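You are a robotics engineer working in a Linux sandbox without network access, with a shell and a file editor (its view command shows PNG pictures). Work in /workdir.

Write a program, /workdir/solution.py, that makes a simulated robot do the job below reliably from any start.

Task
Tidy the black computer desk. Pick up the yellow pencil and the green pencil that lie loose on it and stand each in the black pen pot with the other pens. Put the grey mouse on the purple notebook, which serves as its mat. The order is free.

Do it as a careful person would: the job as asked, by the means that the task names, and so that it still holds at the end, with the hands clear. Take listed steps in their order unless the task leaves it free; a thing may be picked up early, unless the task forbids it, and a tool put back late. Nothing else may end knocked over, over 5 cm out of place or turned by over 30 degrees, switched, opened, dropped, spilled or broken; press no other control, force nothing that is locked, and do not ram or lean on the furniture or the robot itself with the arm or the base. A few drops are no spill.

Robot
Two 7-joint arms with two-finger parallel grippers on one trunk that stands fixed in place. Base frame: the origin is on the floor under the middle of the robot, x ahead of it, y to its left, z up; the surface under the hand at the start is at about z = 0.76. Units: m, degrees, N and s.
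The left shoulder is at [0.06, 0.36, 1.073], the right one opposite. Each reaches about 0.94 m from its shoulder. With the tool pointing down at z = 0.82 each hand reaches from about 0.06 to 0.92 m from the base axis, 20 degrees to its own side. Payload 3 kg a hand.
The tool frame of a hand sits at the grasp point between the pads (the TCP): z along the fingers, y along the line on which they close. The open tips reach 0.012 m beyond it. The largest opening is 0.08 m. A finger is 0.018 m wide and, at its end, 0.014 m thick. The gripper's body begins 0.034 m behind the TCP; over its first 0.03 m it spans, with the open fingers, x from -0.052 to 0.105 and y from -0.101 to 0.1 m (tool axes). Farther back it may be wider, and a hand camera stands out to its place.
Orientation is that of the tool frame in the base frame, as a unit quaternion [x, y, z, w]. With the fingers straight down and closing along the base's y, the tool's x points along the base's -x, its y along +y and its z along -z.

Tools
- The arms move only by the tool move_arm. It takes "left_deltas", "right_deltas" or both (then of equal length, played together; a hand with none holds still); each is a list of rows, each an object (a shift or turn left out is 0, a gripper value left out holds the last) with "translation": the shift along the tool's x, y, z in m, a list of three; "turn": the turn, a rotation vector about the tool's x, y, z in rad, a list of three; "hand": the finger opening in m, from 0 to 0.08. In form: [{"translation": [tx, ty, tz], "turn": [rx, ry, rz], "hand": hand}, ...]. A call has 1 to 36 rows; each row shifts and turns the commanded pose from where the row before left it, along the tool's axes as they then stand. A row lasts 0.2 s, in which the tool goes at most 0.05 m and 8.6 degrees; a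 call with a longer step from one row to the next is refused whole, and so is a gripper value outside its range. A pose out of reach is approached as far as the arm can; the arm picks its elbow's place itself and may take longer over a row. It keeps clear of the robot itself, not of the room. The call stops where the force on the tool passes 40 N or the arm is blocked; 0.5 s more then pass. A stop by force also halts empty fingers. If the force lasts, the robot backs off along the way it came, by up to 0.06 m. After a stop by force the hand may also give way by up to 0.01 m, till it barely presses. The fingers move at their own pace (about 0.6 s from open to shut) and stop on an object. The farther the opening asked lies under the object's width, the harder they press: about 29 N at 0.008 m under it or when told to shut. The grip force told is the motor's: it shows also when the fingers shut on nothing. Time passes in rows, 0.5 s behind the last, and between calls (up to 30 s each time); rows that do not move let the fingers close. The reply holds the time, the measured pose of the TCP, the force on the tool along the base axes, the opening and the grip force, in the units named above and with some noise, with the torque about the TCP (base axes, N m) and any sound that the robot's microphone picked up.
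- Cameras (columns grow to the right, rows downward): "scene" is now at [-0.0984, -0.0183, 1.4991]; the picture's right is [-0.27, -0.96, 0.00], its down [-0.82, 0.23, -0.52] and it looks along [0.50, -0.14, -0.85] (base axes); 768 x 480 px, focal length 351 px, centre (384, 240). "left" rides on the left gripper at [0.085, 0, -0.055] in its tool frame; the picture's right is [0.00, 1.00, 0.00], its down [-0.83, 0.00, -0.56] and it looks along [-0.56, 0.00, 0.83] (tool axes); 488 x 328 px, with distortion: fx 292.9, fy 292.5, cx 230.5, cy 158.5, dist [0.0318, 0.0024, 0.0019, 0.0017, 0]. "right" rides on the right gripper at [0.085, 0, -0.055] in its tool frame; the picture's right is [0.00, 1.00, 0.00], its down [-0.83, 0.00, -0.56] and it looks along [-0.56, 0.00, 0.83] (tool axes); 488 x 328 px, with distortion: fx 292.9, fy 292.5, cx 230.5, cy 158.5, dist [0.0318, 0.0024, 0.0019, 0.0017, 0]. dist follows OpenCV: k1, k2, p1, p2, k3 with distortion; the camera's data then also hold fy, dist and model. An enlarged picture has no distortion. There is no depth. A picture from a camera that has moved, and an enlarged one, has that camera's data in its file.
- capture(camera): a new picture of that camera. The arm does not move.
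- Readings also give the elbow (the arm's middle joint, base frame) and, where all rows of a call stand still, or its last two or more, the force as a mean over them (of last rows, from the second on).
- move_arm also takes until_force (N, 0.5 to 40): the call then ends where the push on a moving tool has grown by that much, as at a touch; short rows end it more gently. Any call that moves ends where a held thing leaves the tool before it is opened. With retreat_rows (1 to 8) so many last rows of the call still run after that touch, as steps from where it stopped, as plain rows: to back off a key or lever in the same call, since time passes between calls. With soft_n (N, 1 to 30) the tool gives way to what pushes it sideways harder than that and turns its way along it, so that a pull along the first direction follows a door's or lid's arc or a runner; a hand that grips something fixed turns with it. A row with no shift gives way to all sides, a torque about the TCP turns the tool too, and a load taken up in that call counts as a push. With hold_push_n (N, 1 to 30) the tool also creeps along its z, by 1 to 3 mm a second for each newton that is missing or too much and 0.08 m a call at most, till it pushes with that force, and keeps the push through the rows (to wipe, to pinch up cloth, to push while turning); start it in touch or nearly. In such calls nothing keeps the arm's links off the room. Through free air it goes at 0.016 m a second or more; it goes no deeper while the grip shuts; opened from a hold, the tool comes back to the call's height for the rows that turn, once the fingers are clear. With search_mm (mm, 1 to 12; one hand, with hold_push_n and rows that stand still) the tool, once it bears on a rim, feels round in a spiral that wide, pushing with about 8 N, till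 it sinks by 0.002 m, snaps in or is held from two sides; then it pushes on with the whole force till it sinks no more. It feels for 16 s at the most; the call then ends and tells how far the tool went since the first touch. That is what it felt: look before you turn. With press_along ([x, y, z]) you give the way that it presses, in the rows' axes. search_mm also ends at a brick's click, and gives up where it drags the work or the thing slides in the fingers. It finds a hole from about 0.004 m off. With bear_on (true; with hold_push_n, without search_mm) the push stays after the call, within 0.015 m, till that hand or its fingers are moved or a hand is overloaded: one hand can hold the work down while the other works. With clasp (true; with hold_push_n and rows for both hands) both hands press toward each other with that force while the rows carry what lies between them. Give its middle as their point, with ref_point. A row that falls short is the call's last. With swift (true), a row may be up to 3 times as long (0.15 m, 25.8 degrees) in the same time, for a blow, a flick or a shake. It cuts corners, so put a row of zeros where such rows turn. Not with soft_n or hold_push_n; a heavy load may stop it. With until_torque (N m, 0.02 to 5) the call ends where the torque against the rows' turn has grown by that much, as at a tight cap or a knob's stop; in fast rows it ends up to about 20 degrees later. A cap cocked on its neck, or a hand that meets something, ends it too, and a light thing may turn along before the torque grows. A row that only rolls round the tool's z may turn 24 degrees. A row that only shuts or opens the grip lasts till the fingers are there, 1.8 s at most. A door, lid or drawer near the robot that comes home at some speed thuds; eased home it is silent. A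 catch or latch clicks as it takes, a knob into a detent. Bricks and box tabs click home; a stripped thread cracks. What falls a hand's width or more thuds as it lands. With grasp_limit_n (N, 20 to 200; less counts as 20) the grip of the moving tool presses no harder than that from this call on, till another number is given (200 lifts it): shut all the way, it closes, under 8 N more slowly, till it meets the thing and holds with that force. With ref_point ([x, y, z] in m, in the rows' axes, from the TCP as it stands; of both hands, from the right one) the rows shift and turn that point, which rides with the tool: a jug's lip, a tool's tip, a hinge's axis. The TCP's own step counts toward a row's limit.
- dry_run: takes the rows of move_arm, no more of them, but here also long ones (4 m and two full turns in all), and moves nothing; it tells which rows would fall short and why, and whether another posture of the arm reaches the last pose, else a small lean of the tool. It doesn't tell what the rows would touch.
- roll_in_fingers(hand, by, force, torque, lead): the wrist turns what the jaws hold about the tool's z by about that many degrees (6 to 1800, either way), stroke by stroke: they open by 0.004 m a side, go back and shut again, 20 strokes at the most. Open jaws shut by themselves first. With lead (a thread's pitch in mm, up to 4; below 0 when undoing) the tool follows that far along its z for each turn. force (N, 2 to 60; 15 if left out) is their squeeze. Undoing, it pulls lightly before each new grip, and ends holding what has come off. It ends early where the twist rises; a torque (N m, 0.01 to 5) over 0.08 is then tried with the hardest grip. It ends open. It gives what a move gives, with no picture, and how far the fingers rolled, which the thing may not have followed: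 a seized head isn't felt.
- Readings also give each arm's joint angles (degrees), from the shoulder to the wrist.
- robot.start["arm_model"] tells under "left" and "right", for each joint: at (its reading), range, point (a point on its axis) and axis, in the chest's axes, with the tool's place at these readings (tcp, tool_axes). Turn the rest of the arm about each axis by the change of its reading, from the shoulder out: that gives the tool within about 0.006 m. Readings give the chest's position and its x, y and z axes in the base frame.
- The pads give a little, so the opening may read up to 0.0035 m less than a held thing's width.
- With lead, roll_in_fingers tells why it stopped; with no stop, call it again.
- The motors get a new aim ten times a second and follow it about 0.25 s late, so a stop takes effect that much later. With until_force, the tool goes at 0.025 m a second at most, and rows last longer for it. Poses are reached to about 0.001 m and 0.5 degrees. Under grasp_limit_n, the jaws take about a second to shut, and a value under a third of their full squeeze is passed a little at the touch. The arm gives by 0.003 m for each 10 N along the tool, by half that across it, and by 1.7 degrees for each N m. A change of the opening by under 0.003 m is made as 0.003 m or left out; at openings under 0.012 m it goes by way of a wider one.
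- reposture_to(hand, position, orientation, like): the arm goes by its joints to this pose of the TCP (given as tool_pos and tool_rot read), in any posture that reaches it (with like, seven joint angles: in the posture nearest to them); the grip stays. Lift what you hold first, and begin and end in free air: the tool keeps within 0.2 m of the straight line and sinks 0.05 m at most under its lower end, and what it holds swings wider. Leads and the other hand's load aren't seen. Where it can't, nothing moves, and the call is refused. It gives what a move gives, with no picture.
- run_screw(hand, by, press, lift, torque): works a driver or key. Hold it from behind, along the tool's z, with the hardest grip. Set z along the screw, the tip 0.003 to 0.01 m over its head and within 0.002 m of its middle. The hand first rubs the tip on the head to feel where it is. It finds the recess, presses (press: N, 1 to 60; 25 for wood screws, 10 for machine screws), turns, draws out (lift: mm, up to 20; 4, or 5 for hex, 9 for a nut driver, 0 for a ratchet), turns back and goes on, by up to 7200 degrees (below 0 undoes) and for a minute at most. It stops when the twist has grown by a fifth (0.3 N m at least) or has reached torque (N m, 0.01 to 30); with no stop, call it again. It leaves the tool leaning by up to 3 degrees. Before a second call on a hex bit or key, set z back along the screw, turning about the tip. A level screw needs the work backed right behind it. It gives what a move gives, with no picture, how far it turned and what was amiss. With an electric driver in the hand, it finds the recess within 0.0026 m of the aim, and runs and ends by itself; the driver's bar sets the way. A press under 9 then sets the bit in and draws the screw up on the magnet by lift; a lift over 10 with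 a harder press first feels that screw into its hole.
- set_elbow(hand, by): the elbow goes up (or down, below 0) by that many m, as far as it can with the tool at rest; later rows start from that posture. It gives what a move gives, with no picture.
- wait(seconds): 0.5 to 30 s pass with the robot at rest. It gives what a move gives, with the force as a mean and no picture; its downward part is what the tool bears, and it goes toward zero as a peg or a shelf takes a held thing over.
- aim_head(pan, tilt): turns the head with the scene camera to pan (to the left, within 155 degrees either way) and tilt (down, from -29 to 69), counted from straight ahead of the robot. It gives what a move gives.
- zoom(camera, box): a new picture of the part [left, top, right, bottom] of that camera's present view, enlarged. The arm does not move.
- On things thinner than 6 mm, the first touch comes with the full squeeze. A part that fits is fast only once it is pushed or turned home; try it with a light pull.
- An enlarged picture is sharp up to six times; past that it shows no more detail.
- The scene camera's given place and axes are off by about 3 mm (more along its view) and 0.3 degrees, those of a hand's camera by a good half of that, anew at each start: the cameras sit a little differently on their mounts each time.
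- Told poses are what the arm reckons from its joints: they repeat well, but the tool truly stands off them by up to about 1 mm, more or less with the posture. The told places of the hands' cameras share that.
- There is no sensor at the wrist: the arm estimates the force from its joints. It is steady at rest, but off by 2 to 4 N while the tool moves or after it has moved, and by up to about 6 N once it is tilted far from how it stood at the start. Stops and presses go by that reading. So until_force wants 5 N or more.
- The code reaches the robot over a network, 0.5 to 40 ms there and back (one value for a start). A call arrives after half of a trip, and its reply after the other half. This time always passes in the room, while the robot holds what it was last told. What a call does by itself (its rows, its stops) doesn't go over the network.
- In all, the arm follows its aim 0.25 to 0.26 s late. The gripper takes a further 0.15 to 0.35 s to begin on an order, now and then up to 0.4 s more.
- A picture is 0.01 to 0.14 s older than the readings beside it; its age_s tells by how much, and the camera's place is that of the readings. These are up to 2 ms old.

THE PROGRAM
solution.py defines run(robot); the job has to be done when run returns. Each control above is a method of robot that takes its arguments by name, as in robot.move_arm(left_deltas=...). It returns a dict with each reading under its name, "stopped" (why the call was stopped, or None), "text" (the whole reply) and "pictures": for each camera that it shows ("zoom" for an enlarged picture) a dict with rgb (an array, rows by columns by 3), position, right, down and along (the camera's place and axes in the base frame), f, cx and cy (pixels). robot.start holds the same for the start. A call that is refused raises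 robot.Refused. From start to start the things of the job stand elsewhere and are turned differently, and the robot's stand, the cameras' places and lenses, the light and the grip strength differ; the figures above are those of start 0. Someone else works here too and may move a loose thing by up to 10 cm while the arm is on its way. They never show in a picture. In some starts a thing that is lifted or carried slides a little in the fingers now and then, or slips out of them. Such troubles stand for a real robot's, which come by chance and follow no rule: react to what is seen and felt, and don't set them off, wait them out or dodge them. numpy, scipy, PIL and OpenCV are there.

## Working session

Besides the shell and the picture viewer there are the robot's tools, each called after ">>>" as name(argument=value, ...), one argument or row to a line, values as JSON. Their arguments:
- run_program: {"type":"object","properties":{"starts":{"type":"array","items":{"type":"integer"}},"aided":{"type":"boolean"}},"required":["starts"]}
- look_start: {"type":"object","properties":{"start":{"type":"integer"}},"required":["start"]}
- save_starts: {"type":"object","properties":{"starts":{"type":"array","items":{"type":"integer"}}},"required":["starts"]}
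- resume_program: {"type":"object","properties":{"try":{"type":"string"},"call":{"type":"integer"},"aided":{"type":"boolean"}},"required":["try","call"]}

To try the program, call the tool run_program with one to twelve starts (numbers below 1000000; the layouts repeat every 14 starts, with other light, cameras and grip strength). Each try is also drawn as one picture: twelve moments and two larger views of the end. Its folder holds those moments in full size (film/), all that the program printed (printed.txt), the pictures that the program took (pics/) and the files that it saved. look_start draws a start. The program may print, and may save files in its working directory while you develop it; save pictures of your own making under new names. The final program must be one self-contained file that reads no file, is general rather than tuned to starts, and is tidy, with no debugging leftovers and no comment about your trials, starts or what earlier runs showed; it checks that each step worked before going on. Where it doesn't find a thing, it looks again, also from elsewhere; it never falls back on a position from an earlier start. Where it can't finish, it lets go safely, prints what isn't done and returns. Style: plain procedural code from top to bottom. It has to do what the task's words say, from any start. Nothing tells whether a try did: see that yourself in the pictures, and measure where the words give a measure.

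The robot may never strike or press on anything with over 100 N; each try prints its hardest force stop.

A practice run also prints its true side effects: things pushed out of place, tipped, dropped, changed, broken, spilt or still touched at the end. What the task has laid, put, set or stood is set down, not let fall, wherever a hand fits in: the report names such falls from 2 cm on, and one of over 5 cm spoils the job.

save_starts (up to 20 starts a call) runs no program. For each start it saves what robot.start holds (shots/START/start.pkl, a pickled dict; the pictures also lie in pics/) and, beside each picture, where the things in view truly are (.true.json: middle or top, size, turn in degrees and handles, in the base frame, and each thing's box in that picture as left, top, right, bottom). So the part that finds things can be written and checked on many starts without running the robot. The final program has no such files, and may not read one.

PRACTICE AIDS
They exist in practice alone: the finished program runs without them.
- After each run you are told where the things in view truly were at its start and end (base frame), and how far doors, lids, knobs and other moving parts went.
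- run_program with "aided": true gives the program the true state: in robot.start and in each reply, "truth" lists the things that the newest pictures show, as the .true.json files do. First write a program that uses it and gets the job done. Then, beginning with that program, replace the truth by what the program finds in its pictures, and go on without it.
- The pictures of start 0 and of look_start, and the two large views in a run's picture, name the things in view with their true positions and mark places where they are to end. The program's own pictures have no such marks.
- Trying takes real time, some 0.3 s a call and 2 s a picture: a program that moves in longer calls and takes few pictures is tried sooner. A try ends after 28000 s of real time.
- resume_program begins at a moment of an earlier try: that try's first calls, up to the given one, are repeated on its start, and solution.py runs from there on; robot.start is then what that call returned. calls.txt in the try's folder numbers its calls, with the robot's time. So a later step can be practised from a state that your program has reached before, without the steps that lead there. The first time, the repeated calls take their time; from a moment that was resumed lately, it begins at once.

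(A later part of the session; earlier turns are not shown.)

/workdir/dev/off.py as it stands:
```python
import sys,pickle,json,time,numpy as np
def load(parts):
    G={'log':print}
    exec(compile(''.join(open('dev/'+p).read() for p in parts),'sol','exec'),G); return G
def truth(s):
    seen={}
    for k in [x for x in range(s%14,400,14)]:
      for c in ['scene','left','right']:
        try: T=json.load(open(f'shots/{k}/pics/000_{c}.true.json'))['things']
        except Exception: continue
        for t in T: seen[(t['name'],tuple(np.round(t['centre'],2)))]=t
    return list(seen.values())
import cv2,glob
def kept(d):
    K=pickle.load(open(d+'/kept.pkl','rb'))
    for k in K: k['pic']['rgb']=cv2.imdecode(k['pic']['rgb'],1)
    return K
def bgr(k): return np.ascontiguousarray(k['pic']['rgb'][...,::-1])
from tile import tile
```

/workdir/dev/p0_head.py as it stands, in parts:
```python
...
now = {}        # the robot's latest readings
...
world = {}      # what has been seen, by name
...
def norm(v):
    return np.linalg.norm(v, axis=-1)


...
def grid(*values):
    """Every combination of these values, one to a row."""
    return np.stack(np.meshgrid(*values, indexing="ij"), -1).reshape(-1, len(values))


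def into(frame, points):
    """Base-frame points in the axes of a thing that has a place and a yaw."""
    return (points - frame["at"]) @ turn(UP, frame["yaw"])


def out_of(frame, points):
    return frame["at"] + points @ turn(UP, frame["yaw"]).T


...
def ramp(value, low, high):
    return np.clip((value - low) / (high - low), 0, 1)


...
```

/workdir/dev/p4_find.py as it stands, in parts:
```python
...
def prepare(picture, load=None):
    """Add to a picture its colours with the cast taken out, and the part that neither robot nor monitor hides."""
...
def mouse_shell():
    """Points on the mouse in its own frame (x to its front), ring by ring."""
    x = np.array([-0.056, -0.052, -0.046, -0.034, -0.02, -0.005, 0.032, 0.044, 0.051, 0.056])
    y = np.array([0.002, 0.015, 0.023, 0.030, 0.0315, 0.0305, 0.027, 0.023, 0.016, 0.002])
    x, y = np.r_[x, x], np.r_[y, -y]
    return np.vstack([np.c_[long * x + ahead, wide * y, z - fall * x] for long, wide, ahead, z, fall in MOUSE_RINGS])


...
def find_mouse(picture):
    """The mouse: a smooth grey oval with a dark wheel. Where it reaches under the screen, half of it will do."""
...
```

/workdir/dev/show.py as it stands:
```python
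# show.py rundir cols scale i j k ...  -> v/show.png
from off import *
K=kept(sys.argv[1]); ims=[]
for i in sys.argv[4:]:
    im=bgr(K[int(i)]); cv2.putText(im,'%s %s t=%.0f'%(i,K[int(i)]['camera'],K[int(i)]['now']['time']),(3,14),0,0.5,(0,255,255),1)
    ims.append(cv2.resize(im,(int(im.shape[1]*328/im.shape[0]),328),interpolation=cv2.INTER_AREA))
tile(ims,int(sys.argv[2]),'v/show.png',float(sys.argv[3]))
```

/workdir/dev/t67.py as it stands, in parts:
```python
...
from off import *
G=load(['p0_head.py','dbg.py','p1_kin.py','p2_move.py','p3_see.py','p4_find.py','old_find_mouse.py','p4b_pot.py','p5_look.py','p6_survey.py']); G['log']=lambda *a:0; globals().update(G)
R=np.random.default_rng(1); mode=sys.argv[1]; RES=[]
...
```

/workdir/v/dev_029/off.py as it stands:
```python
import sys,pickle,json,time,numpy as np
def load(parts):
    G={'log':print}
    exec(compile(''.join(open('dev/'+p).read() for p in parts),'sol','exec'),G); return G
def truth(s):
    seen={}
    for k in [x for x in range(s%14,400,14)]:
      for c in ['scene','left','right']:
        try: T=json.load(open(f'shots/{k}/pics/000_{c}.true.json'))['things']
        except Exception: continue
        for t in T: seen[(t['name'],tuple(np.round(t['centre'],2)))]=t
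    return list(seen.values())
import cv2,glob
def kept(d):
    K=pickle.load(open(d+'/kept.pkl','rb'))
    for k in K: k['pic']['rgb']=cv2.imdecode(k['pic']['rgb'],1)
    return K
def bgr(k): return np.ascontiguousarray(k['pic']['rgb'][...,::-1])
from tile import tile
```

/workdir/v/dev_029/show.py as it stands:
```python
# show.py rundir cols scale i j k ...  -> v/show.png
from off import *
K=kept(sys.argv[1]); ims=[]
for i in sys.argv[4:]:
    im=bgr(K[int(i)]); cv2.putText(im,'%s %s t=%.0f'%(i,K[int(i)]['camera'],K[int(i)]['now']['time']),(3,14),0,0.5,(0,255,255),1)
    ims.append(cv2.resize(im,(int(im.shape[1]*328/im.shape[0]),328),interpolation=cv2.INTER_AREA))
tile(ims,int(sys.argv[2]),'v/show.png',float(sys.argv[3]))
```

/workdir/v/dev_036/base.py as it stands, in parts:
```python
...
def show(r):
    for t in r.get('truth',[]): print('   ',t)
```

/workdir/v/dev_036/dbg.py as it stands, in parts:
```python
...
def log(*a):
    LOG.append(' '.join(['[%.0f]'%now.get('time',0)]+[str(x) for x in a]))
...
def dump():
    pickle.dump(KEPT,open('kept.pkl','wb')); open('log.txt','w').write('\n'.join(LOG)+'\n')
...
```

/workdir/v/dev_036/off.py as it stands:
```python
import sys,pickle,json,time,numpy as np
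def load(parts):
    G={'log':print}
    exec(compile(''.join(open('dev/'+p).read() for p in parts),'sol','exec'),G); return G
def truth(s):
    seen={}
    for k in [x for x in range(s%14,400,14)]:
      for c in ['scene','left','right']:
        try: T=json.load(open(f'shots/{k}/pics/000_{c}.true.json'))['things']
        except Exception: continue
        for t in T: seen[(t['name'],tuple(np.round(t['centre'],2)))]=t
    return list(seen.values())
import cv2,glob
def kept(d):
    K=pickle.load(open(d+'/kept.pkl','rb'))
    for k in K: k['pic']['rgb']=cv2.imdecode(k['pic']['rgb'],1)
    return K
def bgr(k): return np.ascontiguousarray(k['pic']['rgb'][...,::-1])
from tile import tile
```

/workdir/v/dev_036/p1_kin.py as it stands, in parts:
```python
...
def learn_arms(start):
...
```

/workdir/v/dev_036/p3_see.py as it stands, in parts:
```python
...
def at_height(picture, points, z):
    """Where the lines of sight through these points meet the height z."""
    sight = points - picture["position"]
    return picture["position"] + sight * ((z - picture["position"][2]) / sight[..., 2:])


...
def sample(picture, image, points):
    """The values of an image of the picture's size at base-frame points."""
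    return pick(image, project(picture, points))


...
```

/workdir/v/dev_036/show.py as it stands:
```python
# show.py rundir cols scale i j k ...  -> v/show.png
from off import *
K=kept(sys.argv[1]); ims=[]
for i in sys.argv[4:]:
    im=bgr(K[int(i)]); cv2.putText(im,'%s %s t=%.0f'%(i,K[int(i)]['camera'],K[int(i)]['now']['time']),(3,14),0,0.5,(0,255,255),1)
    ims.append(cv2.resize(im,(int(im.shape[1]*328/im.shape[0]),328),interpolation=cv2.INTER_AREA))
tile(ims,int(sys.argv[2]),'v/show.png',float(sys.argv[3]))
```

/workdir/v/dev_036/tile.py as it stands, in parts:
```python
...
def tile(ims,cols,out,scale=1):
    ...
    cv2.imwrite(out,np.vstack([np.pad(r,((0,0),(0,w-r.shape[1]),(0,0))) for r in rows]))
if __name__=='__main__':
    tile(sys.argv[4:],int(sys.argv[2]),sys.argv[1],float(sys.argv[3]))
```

```bash
cd /workdir; cut -c1-200 runs/038_start104/log.txt | grep -v " pic " | sed -n 10,120p
```

```text
[327] path right [(np.float64(1.4), 0, 1)]
[332] seen keyboard [ 0.44  -0.084  0.76 ] 0.82 err [ 9 -2] yaw 0 tilt 0
[332] seen keyboard [ 0.432 -0.079  0.76 ] 0.77 err [1 3] yaw 0 tilt 0
[332] screen [ 0.661 -0.237  0.76 ]
[332] === try mouse
[332] path right [(np.float64(0.3), 0, 1)]
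[334] drag out 7.056111401945007 right
[334] path right [(np.float64(4.2), 0, 5)]
[343] seen mouse [ 0.651 -0.445  0.76 ] 0.96 err [ 2 -1] yaw -1 tilt 0
[345] path right [(np.float64(5.6), 0, 2)]
[350] press [-0.018 -0.008  0.049] [[0.13, 0.26, 0.96], [0.04, -0.97, 0.26], [0.99, 0.0, -0.14]] [-0.12 -0.02  0.  ]
[356] touch 6 stopped in row 13 (right hand): the force on the tool changed by as much as was asked; the commanded pose now lies on the row's li [ 0.6 -0.4  5.3] [-1.0, -1.5, -4.0]
[362] dragged [ 4.  1. -3.] [7.7, -0.1, 8.1]
[367] === try mouse
[367] path right [(np.float64(0.5), 0, 3)]
[372] mouse plan [(100, 'left', np.float64(5.4)), (np.float64(5.7), 'right', np.float64(2.6))] 5.4 left
[372] path right [(np.float64(6.0), 0, 9)]
[397] notebook fit 0.9 None
[397] seen notebook [0.758 0.195 0.76 ] 0.9 err [ 2 -5] yaw -0 tilt 0
[398] path right [(np.float64(7.1), 0, 10)]
[412] seen mouse [ 0.65  -0.447  0.76 ] 0.94 err [4 0] yaw -2 tilt 14
[412] path right [(np.float64(2.1), 0, 1)]
[414] seen mouse [ 0.649 -0.447  0.76 ] 0.97 err [3 0] yaw -1 tilt 14
[414] path right [(np.float64(2.3), 0, 1)]
[416] seen mouse [ 0.649 -0.447  0.76 ] 0.93 err [3 0] yaw -2 tilt 14
[416] === try mouse
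[416] path right [(np.float64(2.0), 0, 6)]
[423] drag out 5.03724819088881 right
[423] path right [(np.float64(4.0), 0, 6)]
[432] seen mouse [ 0.649 -0.447  0.76 ] 0.94 err [3 0] yaw -2 tilt 14
[434] path right [(np.float64(4.8), 0, 2)]
[439] press [-0.018 -0.008  0.049] [[0.13, 0.26, 0.96], [0.04, -0.97, 0.26], [0.99, 0.0, -0.14]] [-0.12 -0.02  0.  ]
[446] touch 6 stopped in row 13 (right hand): the force on the tool changed by as much as was asked; the commanded pose now lies on the row's li [0.2 0.6 5.3] [-0.2, -0.4, -4.1]
[451] dragged [ 4.  3. -4.] [5.9, 2.2, 8.9]
[456] === try mouse
[456] path right [(np.float64(0.5), 0, 2)]
[460] mouse plan [(100, 'left', np.float64(7.5)), (np.float64(7.7), 'right', np.float64(2.9))] 7.5 left
[460] path right [(np.float64(6.1), 0, 9)]
[484] notebook fit 0.9 None
[484] seen notebook [0.758 0.195 0.76 ] 0.9 err [ 2 -5] yaw -0 tilt 0
[486] path right [(np.float64(7.9), 0, 10)]
[499] seen mouse [ 0.652 -0.448  0.76 ] 0.91 err [4 0] yaw -2 tilt 14
[499] path right [(np.float64(2.1), 0, 1)]
[502] seen mouse [ 0.651 -0.448  0.76 ] 0.97 err [3 0] yaw -2 tilt 14
[502] path right [(np.float64(2.3), 0, 1)]
[505] seen mouse [ 0.651 -0.449  0.76 ] 0.93 err [ 3 -1] yaw -1 tilt 14
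[505] === try mouse
[505] path right [(np.float64(2.5), 0, 5)]
[512] drag out 5.5843356875550665 right
[512] path right [(np.float64(4.0), 0, 6)]
[521] seen mouse [ 0.652 -0.448  0.76 ] 0.92 err [4 0] yaw -0 tilt 14
[524] path right [(np.float64(5.7), 0, 2)]
[528] press [-0.018 -0.008  0.049] [[0.13, 0.26, 0.96], [0.04, -0.97, 0.26], [0.99, 0.0, -0.14]] [-0.12 -0.02  0.  ]
[535] touch 6 stopped in row 14 (right hand): the force on the tool changed by as much as was asked; the commanded pose now lies on the row's li [ 0.4 -0.4  5.5] [0.5, -0.5, -3.0]
[541] dragged [ 3.  1. -4.] [7.2, 0.7, 7.6]
[546] === try mouse
[546] path right [(np.float64(0.5), 0, 2)]
[550] mouse plan [(100, 'left', np.float64(9.5)), (np.float64(7.9), 'right', np.float64(2.9))] 9.5 left
[550] path right [(np.float64(6.1), 0, 9)]
[576] notebook fit 0.9 None
[576] seen notebook [0.759 0.195 0.76 ] 0.9 err [ 3 -5] yaw -0 tilt 0
[577] path right [(np.float64(7.5), 0, 9)]
[589] seen mouse [ 0.623 -0.451  0.76 ] 1.03 err [5 2] yaw 0 tilt 14
[589] path right [(np.float64(2.7), 0, 4)]
[595] seen mouse [ 0.621 -0.452  0.76 ] 1.1 err [3 1] yaw -1 tilt 14
[595] path right [(np.float64(3.4), 0, 4)]
[601] seen mouse [ 0.621 -0.452  0.76 ] 1.11 err [3 1] yaw -1 tilt 14
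[601] === try mouse
[601] path right [(np.float64(2.1), 0, 6)]
[608] drag out 2.339001775234139 right
[608] path right [(np.float64(4.1), 0, 6)]
[618] seen mouse [ 0.621 -0.452  0.76 ] 1.11 err [3 1] yaw -1 tilt 14
[621] path right [(np.float64(2.2), 0, 1)]
[624] press [-0.011 -0.005  0.052] [[0.29, 0.87, 0.41], [0.5, -0.5, 0.71], [0.82, 0.0, -0.57]] [-0.1  0.   0. ]
[631] touch 6 stopped in row 12 (right hand): the force on the tool changed by as much as was asked; the commanded pose now lies on the row's li [ 0.2 -0.4  5.4] [0.5, -1.0, -2.3]
[636] dragged [ 3. -1. -1.] [5.7, -1.6, 11.1]
[641] === try mouse
[641] path right [(np.float64(0.3), 0, 2)]
[644] mouse plan [(100, 'left', np.float64(11.4)), (np.float64(8.1), 'right', np.float64(2.9))] 11.4 left
[644] path right [(np.float64(6.1), 0, 9)]
[668] notebook fit 0.9 None
[668] seen notebook [0.759 0.195 0.76 ] 0.9 err [ 3 -5] yaw -0 tilt 0
[669] path right [(np.float64(7.1), 0, 10)]
[683] seen mouse [ 0.529 -0.452  0.76 ] 1.13 err [ 3 -1] yaw 1 tilt 14
[683] path right [(np.float64(8.2), 0, 3)]
[691] mouse there 0.63
[694] down [-0.  0. -0.]
[696] shut 0.0626 32.9
[698] path right [(np.float64(11.3), 0, 20), (np.float64(12.4), 1, 20), (np.float64(11.5), 2, 20), (np.float64(11.7), 3, 20), (np.float64(11.6), 4, 20), (np.float64(17.8), 5, 20)]
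[724] notebook fit 0.38 0.35
[724] inhand mouse true [8.  0.4 5.5] model [ 4.6  0.3 -0.5] w 0.0623 tilt 12 z [0.796, 0.847]
[724] seen notebook [0.759 0.195 0.76 ] 0.9 err [ 3 -5] yaw -0 tilt 0
[730] touch 6 stopped in row 21 (right hand): the force on the tool changed by as much as was asked; the commanded pose now lies on the row's li [-0.1  0.5  4.1] [-1.9, 0.6, -1.3]
[733] path right [(np.float64(1.5), 0, 1)]
[735] seen mouse [0.729 0.166 0.773] 1.16 err [ 2 -2] yaw 1 tilt 14
[735] notebook fit 0.74 None
[735] seen notebook [0.759 0.195 0.76 ] 0.74 err [ 3 -5] yaw -1 tilt 0
[735] path right [(np.float64(4.6), 0, 9)]
```

```bash
cd /workdir; cat > dev/t65.py <<'E'
from off import *
K=kept(sys.argv[1])
for i,k in enumerate(K):
    print(i,k['camera'],round(k['now']['time']),[{a:b for a,b in t.items() if a not in('box','name')} for t in k.get('truth') or [] if 'mouse' in t['name']])
E
python3 dev/t65.py runs/038_start104 | cut -c1-260; python3 dev/show.py runs/038_start104 3 1 5 7 19 22 24 26
```

```text
0 scene 321 [{'centre': [0.649, -0.444, 0.779], 'size': [0.063, 0.112, 0.038], 'yaw': -126.0, 'tilt': 0, 'foot_top_z': [0.76, 0.798]}]
1 scene 327 [{'centre': [0.649, -0.444, 0.779], 'size': [0.063, 0.112, 0.038], 'yaw': -126.0, 'tilt': 0, 'foot_top_z': [0.76, 0.798]}]
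2 scene 327 [{'centre': [0.649, -0.444, 0.779], 'size': [0.063, 0.112, 0.038], 'yaw': -126.0, 'tilt': 0, 'foot_top_z': [0.76, 0.798]}]
3 scene 327 [{'centre': [0.649, -0.444, 0.779], 'size': [0.063, 0.112, 0.038], 'yaw': -126.0, 'tilt': 0, 'foot_top_z': [0.76, 0.798]}]
4 right 332 [{'centre': [0.649, -0.444, 0.779], 'size': [0.063, 0.112, 0.038], 'yaw': -126.0, 'tilt': 0, 'foot_top_z': [0.76, 0.798]}]
5 right 343 [{'centre': [0.649, -0.444, 0.779], 'size': [0.063, 0.112, 0.038], 'yaw': -126.0, 'tilt': 0, 'foot_top_z': [0.76, 0.798]}]
6 right 397 [{'centre': [0.646, -0.447, 0.779], 'size': [0.063, 0.112, 0.038], 'yaw': -126.0, 'tilt': 14, 'foot_top_z': [0.753, 0.805]}]
7 right 412 [{'centre': [0.646, -0.447, 0.779], 'size': [0.063, 0.112, 0.038], 'yaw': -126.0, 'tilt': 14, 'foot_top_z': [0.753, 0.805]}]
8 right 414 [{'centre': [0.646, -0.447, 0.779], 'size': [0.063, 0.112, 0.038], 'yaw': -126.0, 'tilt': 14, 'foot_top_z': [0.753, 0.805]}]
9 right 416 [{'centre': [0.646, -0.447, 0.779], 'size': [0.063, 0.112, 0.038], 'yaw': -126.0, 'tilt': 14, 'foot_top_z': [0.753, 0.805]}]
10 right 432 [{'centre': [0.646, -0.447, 0.779], 'size': [0.063, 0.112, 0.038], 'yaw': -126.0, 'tilt': 14, 'foot_top_z': [0.753, 0.805]}]
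11 right 484 [{'centre': [0.648, -0.448, 0.779], 'size': [0.063, 0.112, 0.038], 'yaw': -127.0, 'tilt': 14, 'foot_top_z': [0.753, 0.805]}]
12 right 499 [{'centre': [0.648, -0.448, 0.779], 'size': [0.063, 0.112, 0.038], 'yaw': -127.0, 'tilt': 14, 'foot_top_z': [0.753, 0.805]}]
13 right 502 [{'centre': [0.648, -0.448, 0.779], 'size': [0.063, 0.112, 0.038], 'yaw': -127.0, 'tilt': 14, 'foot_top_z': [0.753, 0.805]}]
14 right 505 [{'centre': [0.648, -0.448, 0.779], 'size': [0.063, 0.112, 0.038], 'yaw': -127.0, 'tilt': 14, 'foot_top_z': [0.753, 0.805]}]
15 right 521 [{'centre': [0.648, -0.448, 0.779], 'size': [0.063, 0.112, 0.038], 'yaw': -127.0, 'tilt': 14, 'foot_top_z': [0.753, 0.805]}]
16 right 576 [{'centre': [0.618, -0.453, 0.779], 'size': [0.063, 0.112, 0.038], 'yaw': -128.0, 'tilt': 14, 'foot_top_z': [0.753, 0.805]}]
17 right 589 [{'centre': [0.618, -0.453, 0.779], 'size': [0.063, 0.112, 0.038], 'yaw': -128.0, 'tilt': 14, 'foot_top_z': [0.753, 0.805]}]
18 right 595 [{'centre': [0.618, -0.453, 0.779], 'size': [0.063, 0.112, 0.038], 'yaw': -128.0, 'tilt': 14, 'foot_top_z': [0.753, 0.805]}]
19 right 601 [{'centre': [0.618, -0.453, 0.779], 'size': [0.063, 0.112, 0.038], 'yaw': -128.0, 'tilt': 14, 'foot_top_z': [0.753, 0.805]}]
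20 right 618 [{'centre': [0.618, -0.453, 0.779], 'size': [0.063, 0.112, 0.038], 'yaw': -128.0, 'tilt': 14, 'foot_top_z': [0.753, 0.805]}]
21 right 668 [{'centre': [0.526, -0.451, 0.779], 'size': [0.063, 0.112, 0.038], 'yaw': -128.0, 'tilt': 14, 'foot_top_z': [0.753, 0.805]}]
22 right 683 [{'centre': [0.526, -0.451, 0.779], 'size': [0.063, 0.112, 0.038], 'yaw': -128.0, 'tilt': 14, 'foot_top_z': [0.753, 0.805]}]
23 right 691 [{'centre': [0.526, -0.451, 0.779], 'size': [0.063, 0.112, 0.038], 'yaw': -128.0, 'tilt': 14, 'foot_top_z': [0.753, 0.805]}]
24 right 724 [{'centre': [0.727, 0.168, 0.821], 'size': [0.063, 0.112, 0.038], 'yaw': -108.0, 'tilt': 12, 'foot_top_z': [0.796, 0.847]}]
25 scene 724 [{'centre': [0.727, 0.168, 0.821], 'size': [0.063, 0.112, 0.038], 'yaw': -108.0, 'tilt': 12, 'foot_top_z': [0.796, 0.847]}]
26 right 735 [{'centre': [0.727, 0.168, 0.792], 'size': [0.063, 0.112, 0.038], 'yaw': -108.0, 'tilt': 14, 'foot_top_z': [0.766, 0.818]}]
```

View /workdir/v/show.png

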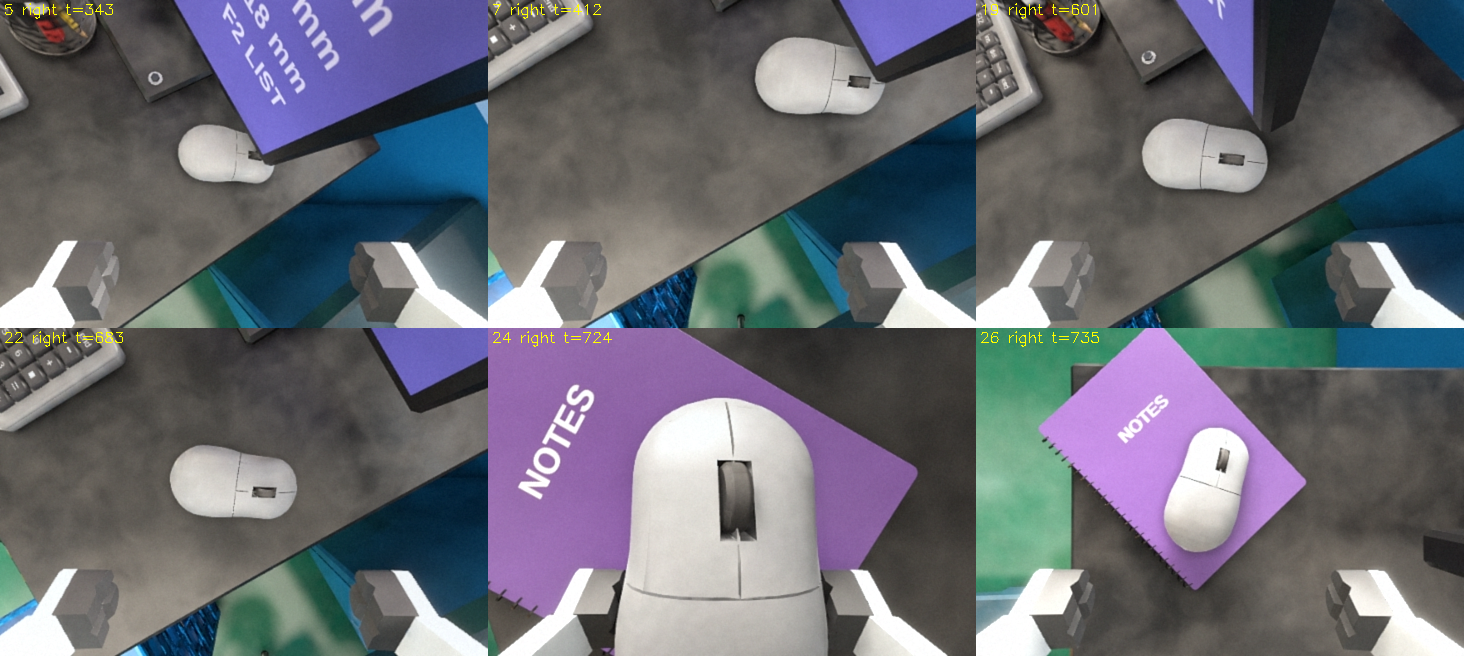

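```bash
cd /workdir; python3 dev/t65.py runs/037_start12 | cut -c1-200 | tail -13; for d in runs/02[7-9]_* runs/03[0-5]_*; do echo -n "${d#runs/}:$(grep -E 'seen mouse \[|inhand mouse' $d/log.txt | grep -o 'tilt [0-9]*' | cut -c6- | tr '\n' ',') "; done; echo
```

```text
4 right 13 [{'centre': [0.43, -0.532, 0.779], 'size': [0.063, 0.112, 0.038], 'yaw': 170.0, 'tilt': 0, 'foot_top_z': [0.76, 0.798]}]
5 right 22 [{'centre': [0.43, -0.532, 0.779], 'size': [0.063, 0.112, 0.038], 'yaw': 170.0, 'tilt': 0, 'foot_top_z': [0.76, 0.798]}]
6 right 43 [{'centre': [0.453, -0.493, 0.779], 'size': [0.063, 0.112, 0.038], 'yaw': 169.0, 'tilt': 0, 'foot_top_z': [0.76, 0.798]}]
7 right 53 [{'centre': [0.453, -0.493, 0.779], 'size': [0.063, 0.112, 0.038], 'yaw': 169.0, 'tilt': 0, 'foot_top_z': [0.76, 0.798]}]
8 right 74 [{'centre': [0.495, -0.505, 0.779], 'size': [0.063, 0.112, 0.038], 'yaw': 169.0, 'tilt': 0, 'foot_top_z': [0.76, 0.798]}]
9 right 85 [{'centre': [0.495, -0.505, 0.779], 'size': [0.063, 0.112, 0.038], 'yaw': 169.0, 'tilt': 0, 'foot_top_z': [0.76, 0.798]}]
10 right 108 [{'centre': [0.519, -0.462, 0.779], 'size': [0.063, 0.112, 0.038], 'yaw': 169.0, 'tilt': 0, 'foot_top_z': [0.76, 0.798]}]
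11 right 116 [{'centre': [0.519, -0.462, 0.779], 'size': [0.063, 0.112, 0.038], 'yaw': 169.0, 'tilt': 0, 'foot_top_z': [0.76, 0.798]}]
12 right 137 [{'centre': [0.519, -0.462, 0.779], 'size': [0.063, 0.112, 0.038], 'yaw': 168.0, 'tilt': 0, 'foot_top_z': [0.76, 0.798]}]
13 right 147 [{'centre': [0.519, -0.462, 0.779], 'size': [0.063, 0.112, 0.038], 'yaw': 168.0, 'tilt': 0, 'foot_top_z': [0.76, 0.798]}]
14 right 169 [{'centre': [0.522, -0.464, 0.779], 'size': [0.063, 0.112, 0.038], 'yaw': 169.0, 'tilt': 0, 'foot_top_z': [0.76, 0.798]}]
15 right 178 [{'centre': [0.522, -0.464, 0.779], 'size': [0.063, 0.112, 0.038], 'yaw': 169.0, 'tilt': 0, 'foot_top_z': [0.76, 0.798]}]
16 right 194 [{'centre': [0.489, -0.499, 0.779], 'size': [0.063, 0.112, 0.038], 'yaw': 169.0, 'tilt': 0, 'foot_top_z': [0.76, 0.798]}]
027_start46:0,0,5,0, 028_start42:0,0,0,0,0, 028_start43:0,0,14,14,14,14, 028_start44:0,0,0,0,14,14,14, 028_start45:0,0,0,0, 028_start47:0,0,1,0, 028_start48:0,0,0,0,0, 028_start49:0,0,0,0, 028_start50:0,0,0,0, 028_start51:0,0,1,0, 028_start52:0,0,14,14,14,13,14, 028_start53:0,0,0,0, 028_start54:0,0,0,0,0, 029_start56:0,0,0,0,0, 029_start57:0,0,0,0, 029_start58:0,0,3,0, 029_start59:0,0,5,0, 029_start60:0,0,0,1,0, 029_start61:0,0,1,0, 029_start62:0,0,0,0,0, 029_start63:0,0,0,0, 029_start64:0,0,0,0, 029_start65:0,0,0,3,0, 029_start66:0,0,0,1,0, 029_start68:0,0,6,0, 030_start72:0,0,0,1,0, 031_start70:0,0,0,0,0, 031_start71:0,0,0,1,0, 031_start73:0,0,0,0, 031_start74:0,0,0,0,0,0,0,0,0,0,0, 031_start76:0,0,0,0,0, 031_start77:0,0,4,0, 031_start78:0,0,0,0, 031_start79:0,0,6,0, 031_start80:0,0,0,0,0, 031_start81:0,0,1,0, 031_start82:0,0,0,0,2,0, 031_start89:0,0,0,0, 032_start74:0,0,0,0, 033_start84:0,0,0,1,0, 033_start85:0,0,0,0, 033_start86:0,0,3,0, 033_start87:0,0,0,0, 033_start88:0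,0,0,0,0, 033_start90:0,0,0,0,0, 033_start91:0,0,1,0, 033_start92:0,0,0,0, 033_start93:0,0,0,0, 033_start94:0,0,0,0,0, 033_start95:0,0,0,0, 033_start96:0,0,0,0, 034_start100:0,0,0,0, 034_start101:0,0,1,0, 034_start102:0,0,0,0,0, 034_start103:0,0,7,0, 034_start104:0,0,0,0,0,0,0,0,0,0,0,0, 034_start105:0,0,5,0, 034_start106:0,0,6,0, 034_start107:0,0,0,0, 034_start108:0,0,0,14,14,14, 034_start109:0,0,0,0, 034_start98:0,0,0,0,3,0, 034_start99:0,0,0,0,0,0, 035_start104:0,0,0,0,0, 035_start84:0,0,0,1,0, 
```

```bash
cd /workdir; cat > dev/t68.py <<'E'
# collect found mice with pictures for the roll measure
from off import *
G=load(['p0_head.py','dbg.py','p1_kin.py','p2_move.py','p3_see.py','p4_find.py','p4b_pot.py','p5_look.py','p6_survey.py']); G['log']=lambda *a:0; globals().update(G)
OUT=[]
for d in sorted(sum([glob.glob(a) for a in sys.argv[2:]],[])):
    try: K=kept(d)
    except Exception: continue
    s=int(d.split('start')[1]); learn_arms(pickle.load(open(f'shots/{s%14}/start.pkl','rb')))
    L=open(d+'/log.txt').read().split('\n'); used=[int(a.split()[2]) for a,b in zip(L,L[1:]) if ' pic ' in a and ('seen mouse [' in b)]
    gains={c:np.clip(220/np.percentile([k for k in K if k['camera']==c][0]['pic']['rgb'].max(2)+1.0,98),1,4) for c in {k['camera'] for k in K}}
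    for i in used:
        k=K[i]; T=[t for t in k['truth'] or [] if t['name']=='computer mouse']
        if not T or k['camera']=='scene': continue
        now.update(k['now']); world.clear(); world.update(k['world']); p=prepare(dict(k['pic'],rgb=np.minimum(gains[k['camera']]*k['pic']['rgb'],255))); m=find_mouse(p)
        if m: OUT.append((d[5:],i,T[0],m,{a:b for a,b in p.items() if a not in('hsv','colour','rgb')}))
pickle.dump(OUT,open(sys.argv[1],'wb')); print(len(OUT))
E
(timeout 570 python3 dev/t68.py v/mice_a.pkl 'runs/02[7-9]_*' 'runs/03[028]_*' & timeout 570 python3 dev/t68.py v/mice_b.pkl 'runs/03[1345]_*'; wait)
cat > dev/t69.py <<'E'
from off import *
G=load(['p0_head.py','dbg.py','p1_kin.py','p2_move.py','p3_see.py','p4_find.py']); G['log']=lambda *a:0; globals().update(G)
M=pickle.load(open('v/mice_a.pkl','rb'))+pickle.load(open('v/mice_b.pkl','rb'))
def top(p,m,z=0.03):
    return sample(p,p['light'],out_of(m,grid(np.arange(0.065,-0.065,-0.001),np.arange(0.04,-0.04,-0.001),[z]))).reshape(130,80)
if __name__=='__main__':
  ims=[]
  for sel in ([x for x in M if x[2]['tilt']>9],[x for x in M if x[2]['tilt']<3][::5]):
    for d,i,t,m,p in sel[:36]:
        im=cv2.cvtColor(np.clip(np.exp(top(p,m))-12,0,255).astype(np.uint8),cv2.COLOR_GRAY2BGR); im=cv2.resize(im,None,fx=1.6,fy=1.6); im[::3,64]=(0,0,255); cv2.putText(im,'%s %d'%(d[9:],t['tilt']),(0,200),0,0.4,(0,255,255),1); ims.append(im)
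  tile(ims,13,'v/show.png',1)
E
python3 dev/t69.py
```

```text
87
114
```

View /workdir/v/show.png

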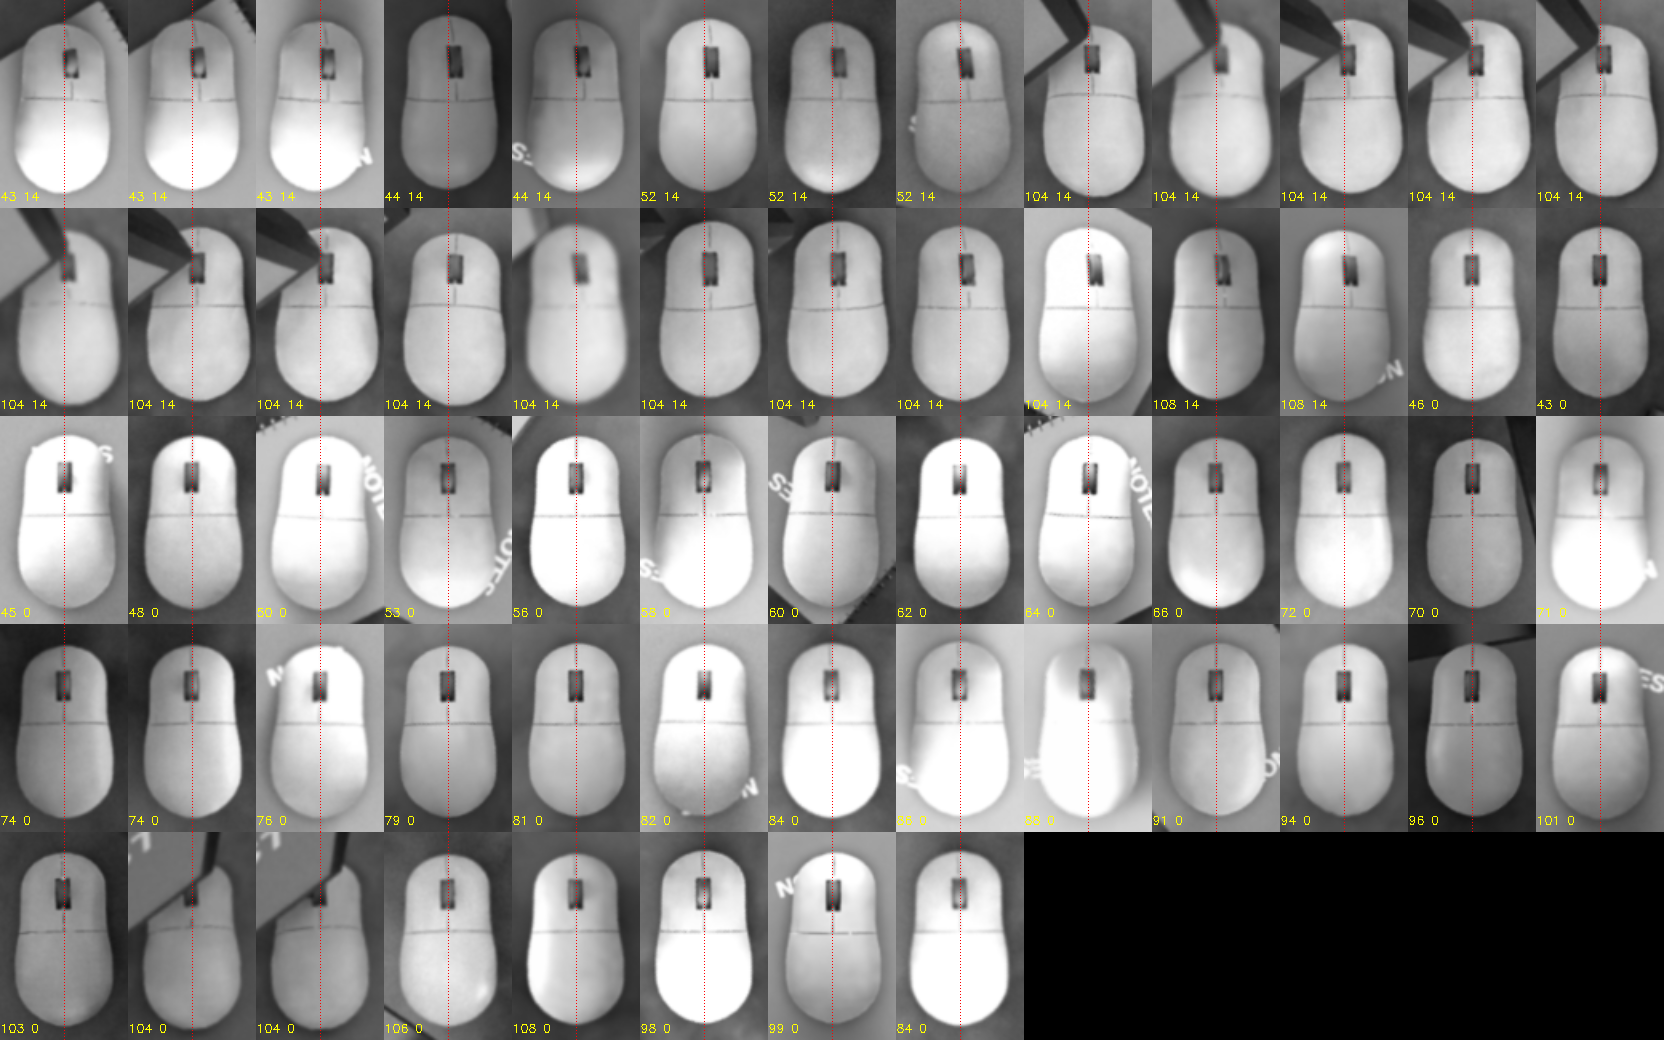

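```bash
cd /workdir; cat > dev/t70.py <<'E'
from t69 import *
def wheel_offset(picture, mouse):
    across = np.linspace(-0.016, 0.016, 65)
    points = out_of(mouse, grid(np.linspace(0.021, 0.037, 9), across, [0.031]))
    if sample(picture, picture["clear"], points).mean() < 0.9:
        return None
    light = sample(picture, picture["light"], points).reshape(-1, len(across)).mean(0)
    dark = ndimage.black_tophat(light, 31)
    return across @ (dark > 0.4 * dark.max()) / np.sum(dark > 0.4 * dark.max())
for nm,sel in (('rolled',[x for x in M if x[2]['tilt']>9]),('flat',[x for x in M if x[2]['tilt']<3])):
    r=[(wheel_offset(p,m),round(norm(p['position']-m['at']),2),d,i) for d,i,t,m,p in sel]
    print(nm,len(r),sum(a[0] is None for a in r)); r=sorted((round(1000*float(a[0]),1),float(a[1]),*a[2:]) for a in r if a[0] is not None); print(r[:6],r[-6:],np.std([a[0] for a in r]),np.mean([a[0] for a in r]))
E
python3 dev/t70.py
```

```text
rolled 24 8
[(-4.5, 0.3, '038_start104', 17), (-4.2, 0.28, '028_start43', 67), (-4.2, 0.28, '028_start52', 52), (-4.0, 0.28, '038_start104', 26), (-3.8, 0.28, '028_start44', 46), (-3.8, 0.28, '028_start52', 55)] [(-3.5, 0.28, '038_start104', 19), (-3.0, 0.28, '028_start43', 61), (-3.0, 0.28, '028_start43', 63), (-3.0, 0.28, '028_start44', 50), (-2.8, 0.28, '028_start52', 61), (-2.0, 0.53, '038_start104', 18)] 0.6194440551817412 -3.54375
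flat 177 11
[(-1.8, 0.28, '028_start50', 45), (-1.8, 0.28, '033_start87', 45), (-1.7, 0.28, '027_start46', 50), (-1.2, 0.28, '029_start66', 54), (-1.2, 0.28, '031_start89', 38), (-1.2, 0.28, '034_start103', 42)] [(2.8, 0.28, '031_start74', 44), (2.8, 0.28, '031_start74', 50), (3.0, 0.28, '031_start74', 41), (3.0, 0.28, '031_start74', 55), (3.0, 0.28, '033_start88', 37), (3.3, 0.28, '034_start102', 41)] 0.8424737024522244 0.7108433734939759
```

```bash
cd /workdir; cat >> dev/t70.py <<'E'
ims=[]
for o,_,dd,ii in r[:7]+r[-12:]:
    for d,i,t,m,p in M:
        if (d,i)==(dd,ii):
            im=cv2.cvtColor(np.clip(np.exp(top(p,m,0.031))-12,0,255).astype(np.uint8),cv2.COLOR_GRAY2BGR); im=cv2.resize(im,None,fx=2.5,fy=2.5); im[::3,100]=(0,0,255)
            for q in into(m,at_height(p,out_of(m,mouse_shell()),m['at'][2]+0.031)): cv2.circle(im,(int((0.04-q[1])*2500),int((0.065-q[0])*2500)),1,(0,255,0))
            e=into(m,p['position']); cv2.putText(im,'%s %.1f v%.2f %.2f'%(d[9:],o,e[0],e[1]),(0,315),0,0.45,(0,255,255),1); ims.append(im)
tile(ims,7,'v/show.png',1)
E
python3 dev/t70.py >/dev/null
```

```text
(no output)
```

View /workdir/v/show.png

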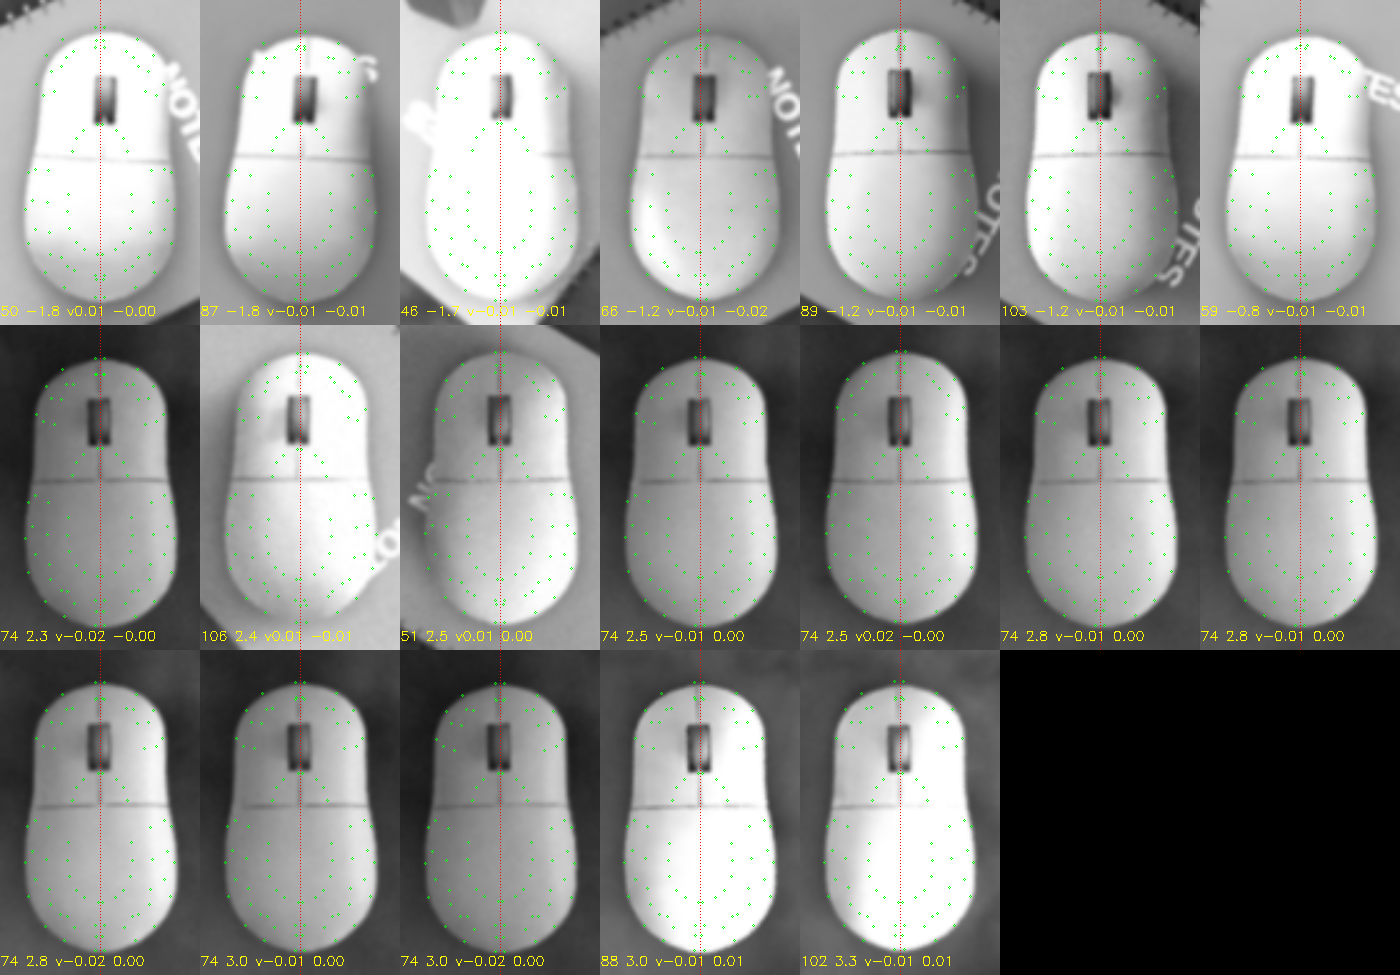

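```bash
cd /workdir; sed -i "s/if a not in('hsv','colour','rgb')/if a not in('colour','rgb')/" dev/t68.py; (timeout 570 python3 dev/t68.py v/mice_a.pkl 'runs/02[7-9]_*' 'runs/03[028]_*' & timeout 570 python3 dev/t68.py v/mice_b.pkl 'runs/03[1345]_*'; wait); cat > dev/t70.py <<'E'
from t69 import *
def wheel_offset(picture, mouse, HW=0.0045, HS=0.0265, ZS=0.014):
    grey = picture["light"] - 1.2 * ramp(picture["hsv"][1], 0.12, 0.3)
    shifts, middles = np.linspace(-0.007, 0.007, 57), []
    for half, height, sign in ((HW, 0.031, -1), (HS, ZS, 1)):
        places = grid(shifts, np.linspace(0.021, 0.037, 9), [-1, 1], [-0.001, 0.001])
        points = out_of(mouse, np.c_[places[:, 1], places[:, 0] + places[:, 2] * (half + places[:, 3]), np.full(len(places), height)])
        if sample(picture, picture["clear"], points).mean() < 0.9:
            return None
        light = sample(picture, grey, points).reshape(len(shifts), -1, 2)
        steps = (sign * (light[..., 0] - light[..., 1])).reshape(len(shifts), -1, 2).mean(1)
        middles.append(shifts[np.argmax(np.prod(steps.clip(0.01), 1))])
    return middles[0] - middles[1]
for kw in ({},{'HS':0.0255},{'HS':0.0275},{'HW':0.004},{'HW':0.005}):
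  print(kw)
  for nm,sel in (('rolled',[x for x in M if x[2]['tilt']>9]),('flat',[x for x in M if x[2]['tilt']<3])):
    r=[(wheel_offset(p,m,**kw),round(norm(p['position']-m['at']),2),d[9:],i) for d,i,t,m,p in sel]
    n=sum(a[0] is None for a in r); r=sorted((round(1000*float(a[0]),1),float(a[1]),*a[2:]) for a in r if a[0] is not None); print(nm,len(r),n,r[:3],r[-3:],np.std([a[0] for a in r]).round(2),np.mean([a[0] for a in r]).round(2))
E
python3 dev/t70.py
```

```text
87
114
{}
rolled 13 11 [(-4.5, 0.28, '52', 52), (-3.8, 0.28, '104', 26), (-3.8, 0.28, '108', 47)] [(-3.3, 0.28, '43', 67), (-3.2, 0.28, '108', 43), (-1.8, 0.3, '104', 17)] 0.57 -3.44
flat 166 11 [(-1.7, 0.28, '89', 38), (-1.5, 0.28, '103', 42), (-1.3, 0.28, '50', 45)] [(1.7, 0.28, '65', 40), (1.7, 0.28, '74', 30), (4.2, 0.28, '47', 55)] 0.54 0.59
{'HS': 0.0255}
rolled 13 11 [(-6.3, 0.28, '52', 52), (-5.5, 0.28, '104', 26), (-5.5, 0.28, '108', 43)] [(-1.0, 0.28, '104', 22), (-1.0, 0.28, '52', 55), (-0.8, 0.3, '104', 17)] 1.91 -3.27
flat 166 11 [(-3.2, 0.48, '89', 7), (-3.0, 0.29, '44', 42), (-2.8, 0.28, '46', 50)] [(3.8, 0.28, '74', 50), (3.8, 0.28, '84', 37), (5.0, 0.28, '47', 55)] 2.28 0.77
{'HS': 0.0275}
rolled 13 11 [(-4.0, 0.28, '52', 52), (-3.8, 0.28, '108', 47), (-3.5, 0.28, '104', 22)] [(-3.2, 0.28, '108', 43), (-3.2, 0.28, '52', 61), (-2.3, 0.3, '104', 17)] 0.38 -3.41
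flat 166 11 [(-0.3, 0.28, '66', 54), (0.0, 0.28, '46', 50), (0.0, 0.28, '49', 41)] [(1.7, 0.28, '64', 48), (2.0, 0.28, '50', 45), (3.5, 0.28, '47', 55)] 0.37 0.58
{'HW': 0.004}
rolled 13 11 [(-4.5, 0.28, '52', 52), (-3.8, 0.28, '104', 26), (-3.8, 0.28, '108', 47)] [(-3.2, 0.28, '108', 43), (-3.2, 0.28, '43', 61), (-2.0, 0.3, '104', 17)] 0.53 -3.43
flat 166 11 [(-1.7, 0.28, '89', 38), (-1.5, 0.28, '103', 42), (-1.3, 0.28, '50', 45)] [(1.7, 0.28, '65', 40), (1.7, 0.28, '74', 30), (4.5, 0.28, '47', 55)] 0.55 0.59
{'HW': 0.005}
rolled 13 11 [(-4.5, 0.28, '52', 52), (-4.0, 0.28, '108', 47), (-3.8, 0.28, '104', 26)] [(-3.5, 0.28, '44', 50), (-3.2, 0.28, '108', 43), (-1.8, 0.3, '104', 17)] 0.6 -3.58
flat 166 11 [(-1.7, 0.28, '89', 38), (-1.5, 0.28, '103', 42), (-1.3, 0.28, '50', 45)] [(1.5, 0.49, '61', 4), (1.7, 0.28, '65', 40), (4.5, 0.28, '47', 55)] 0.54 0.58
```

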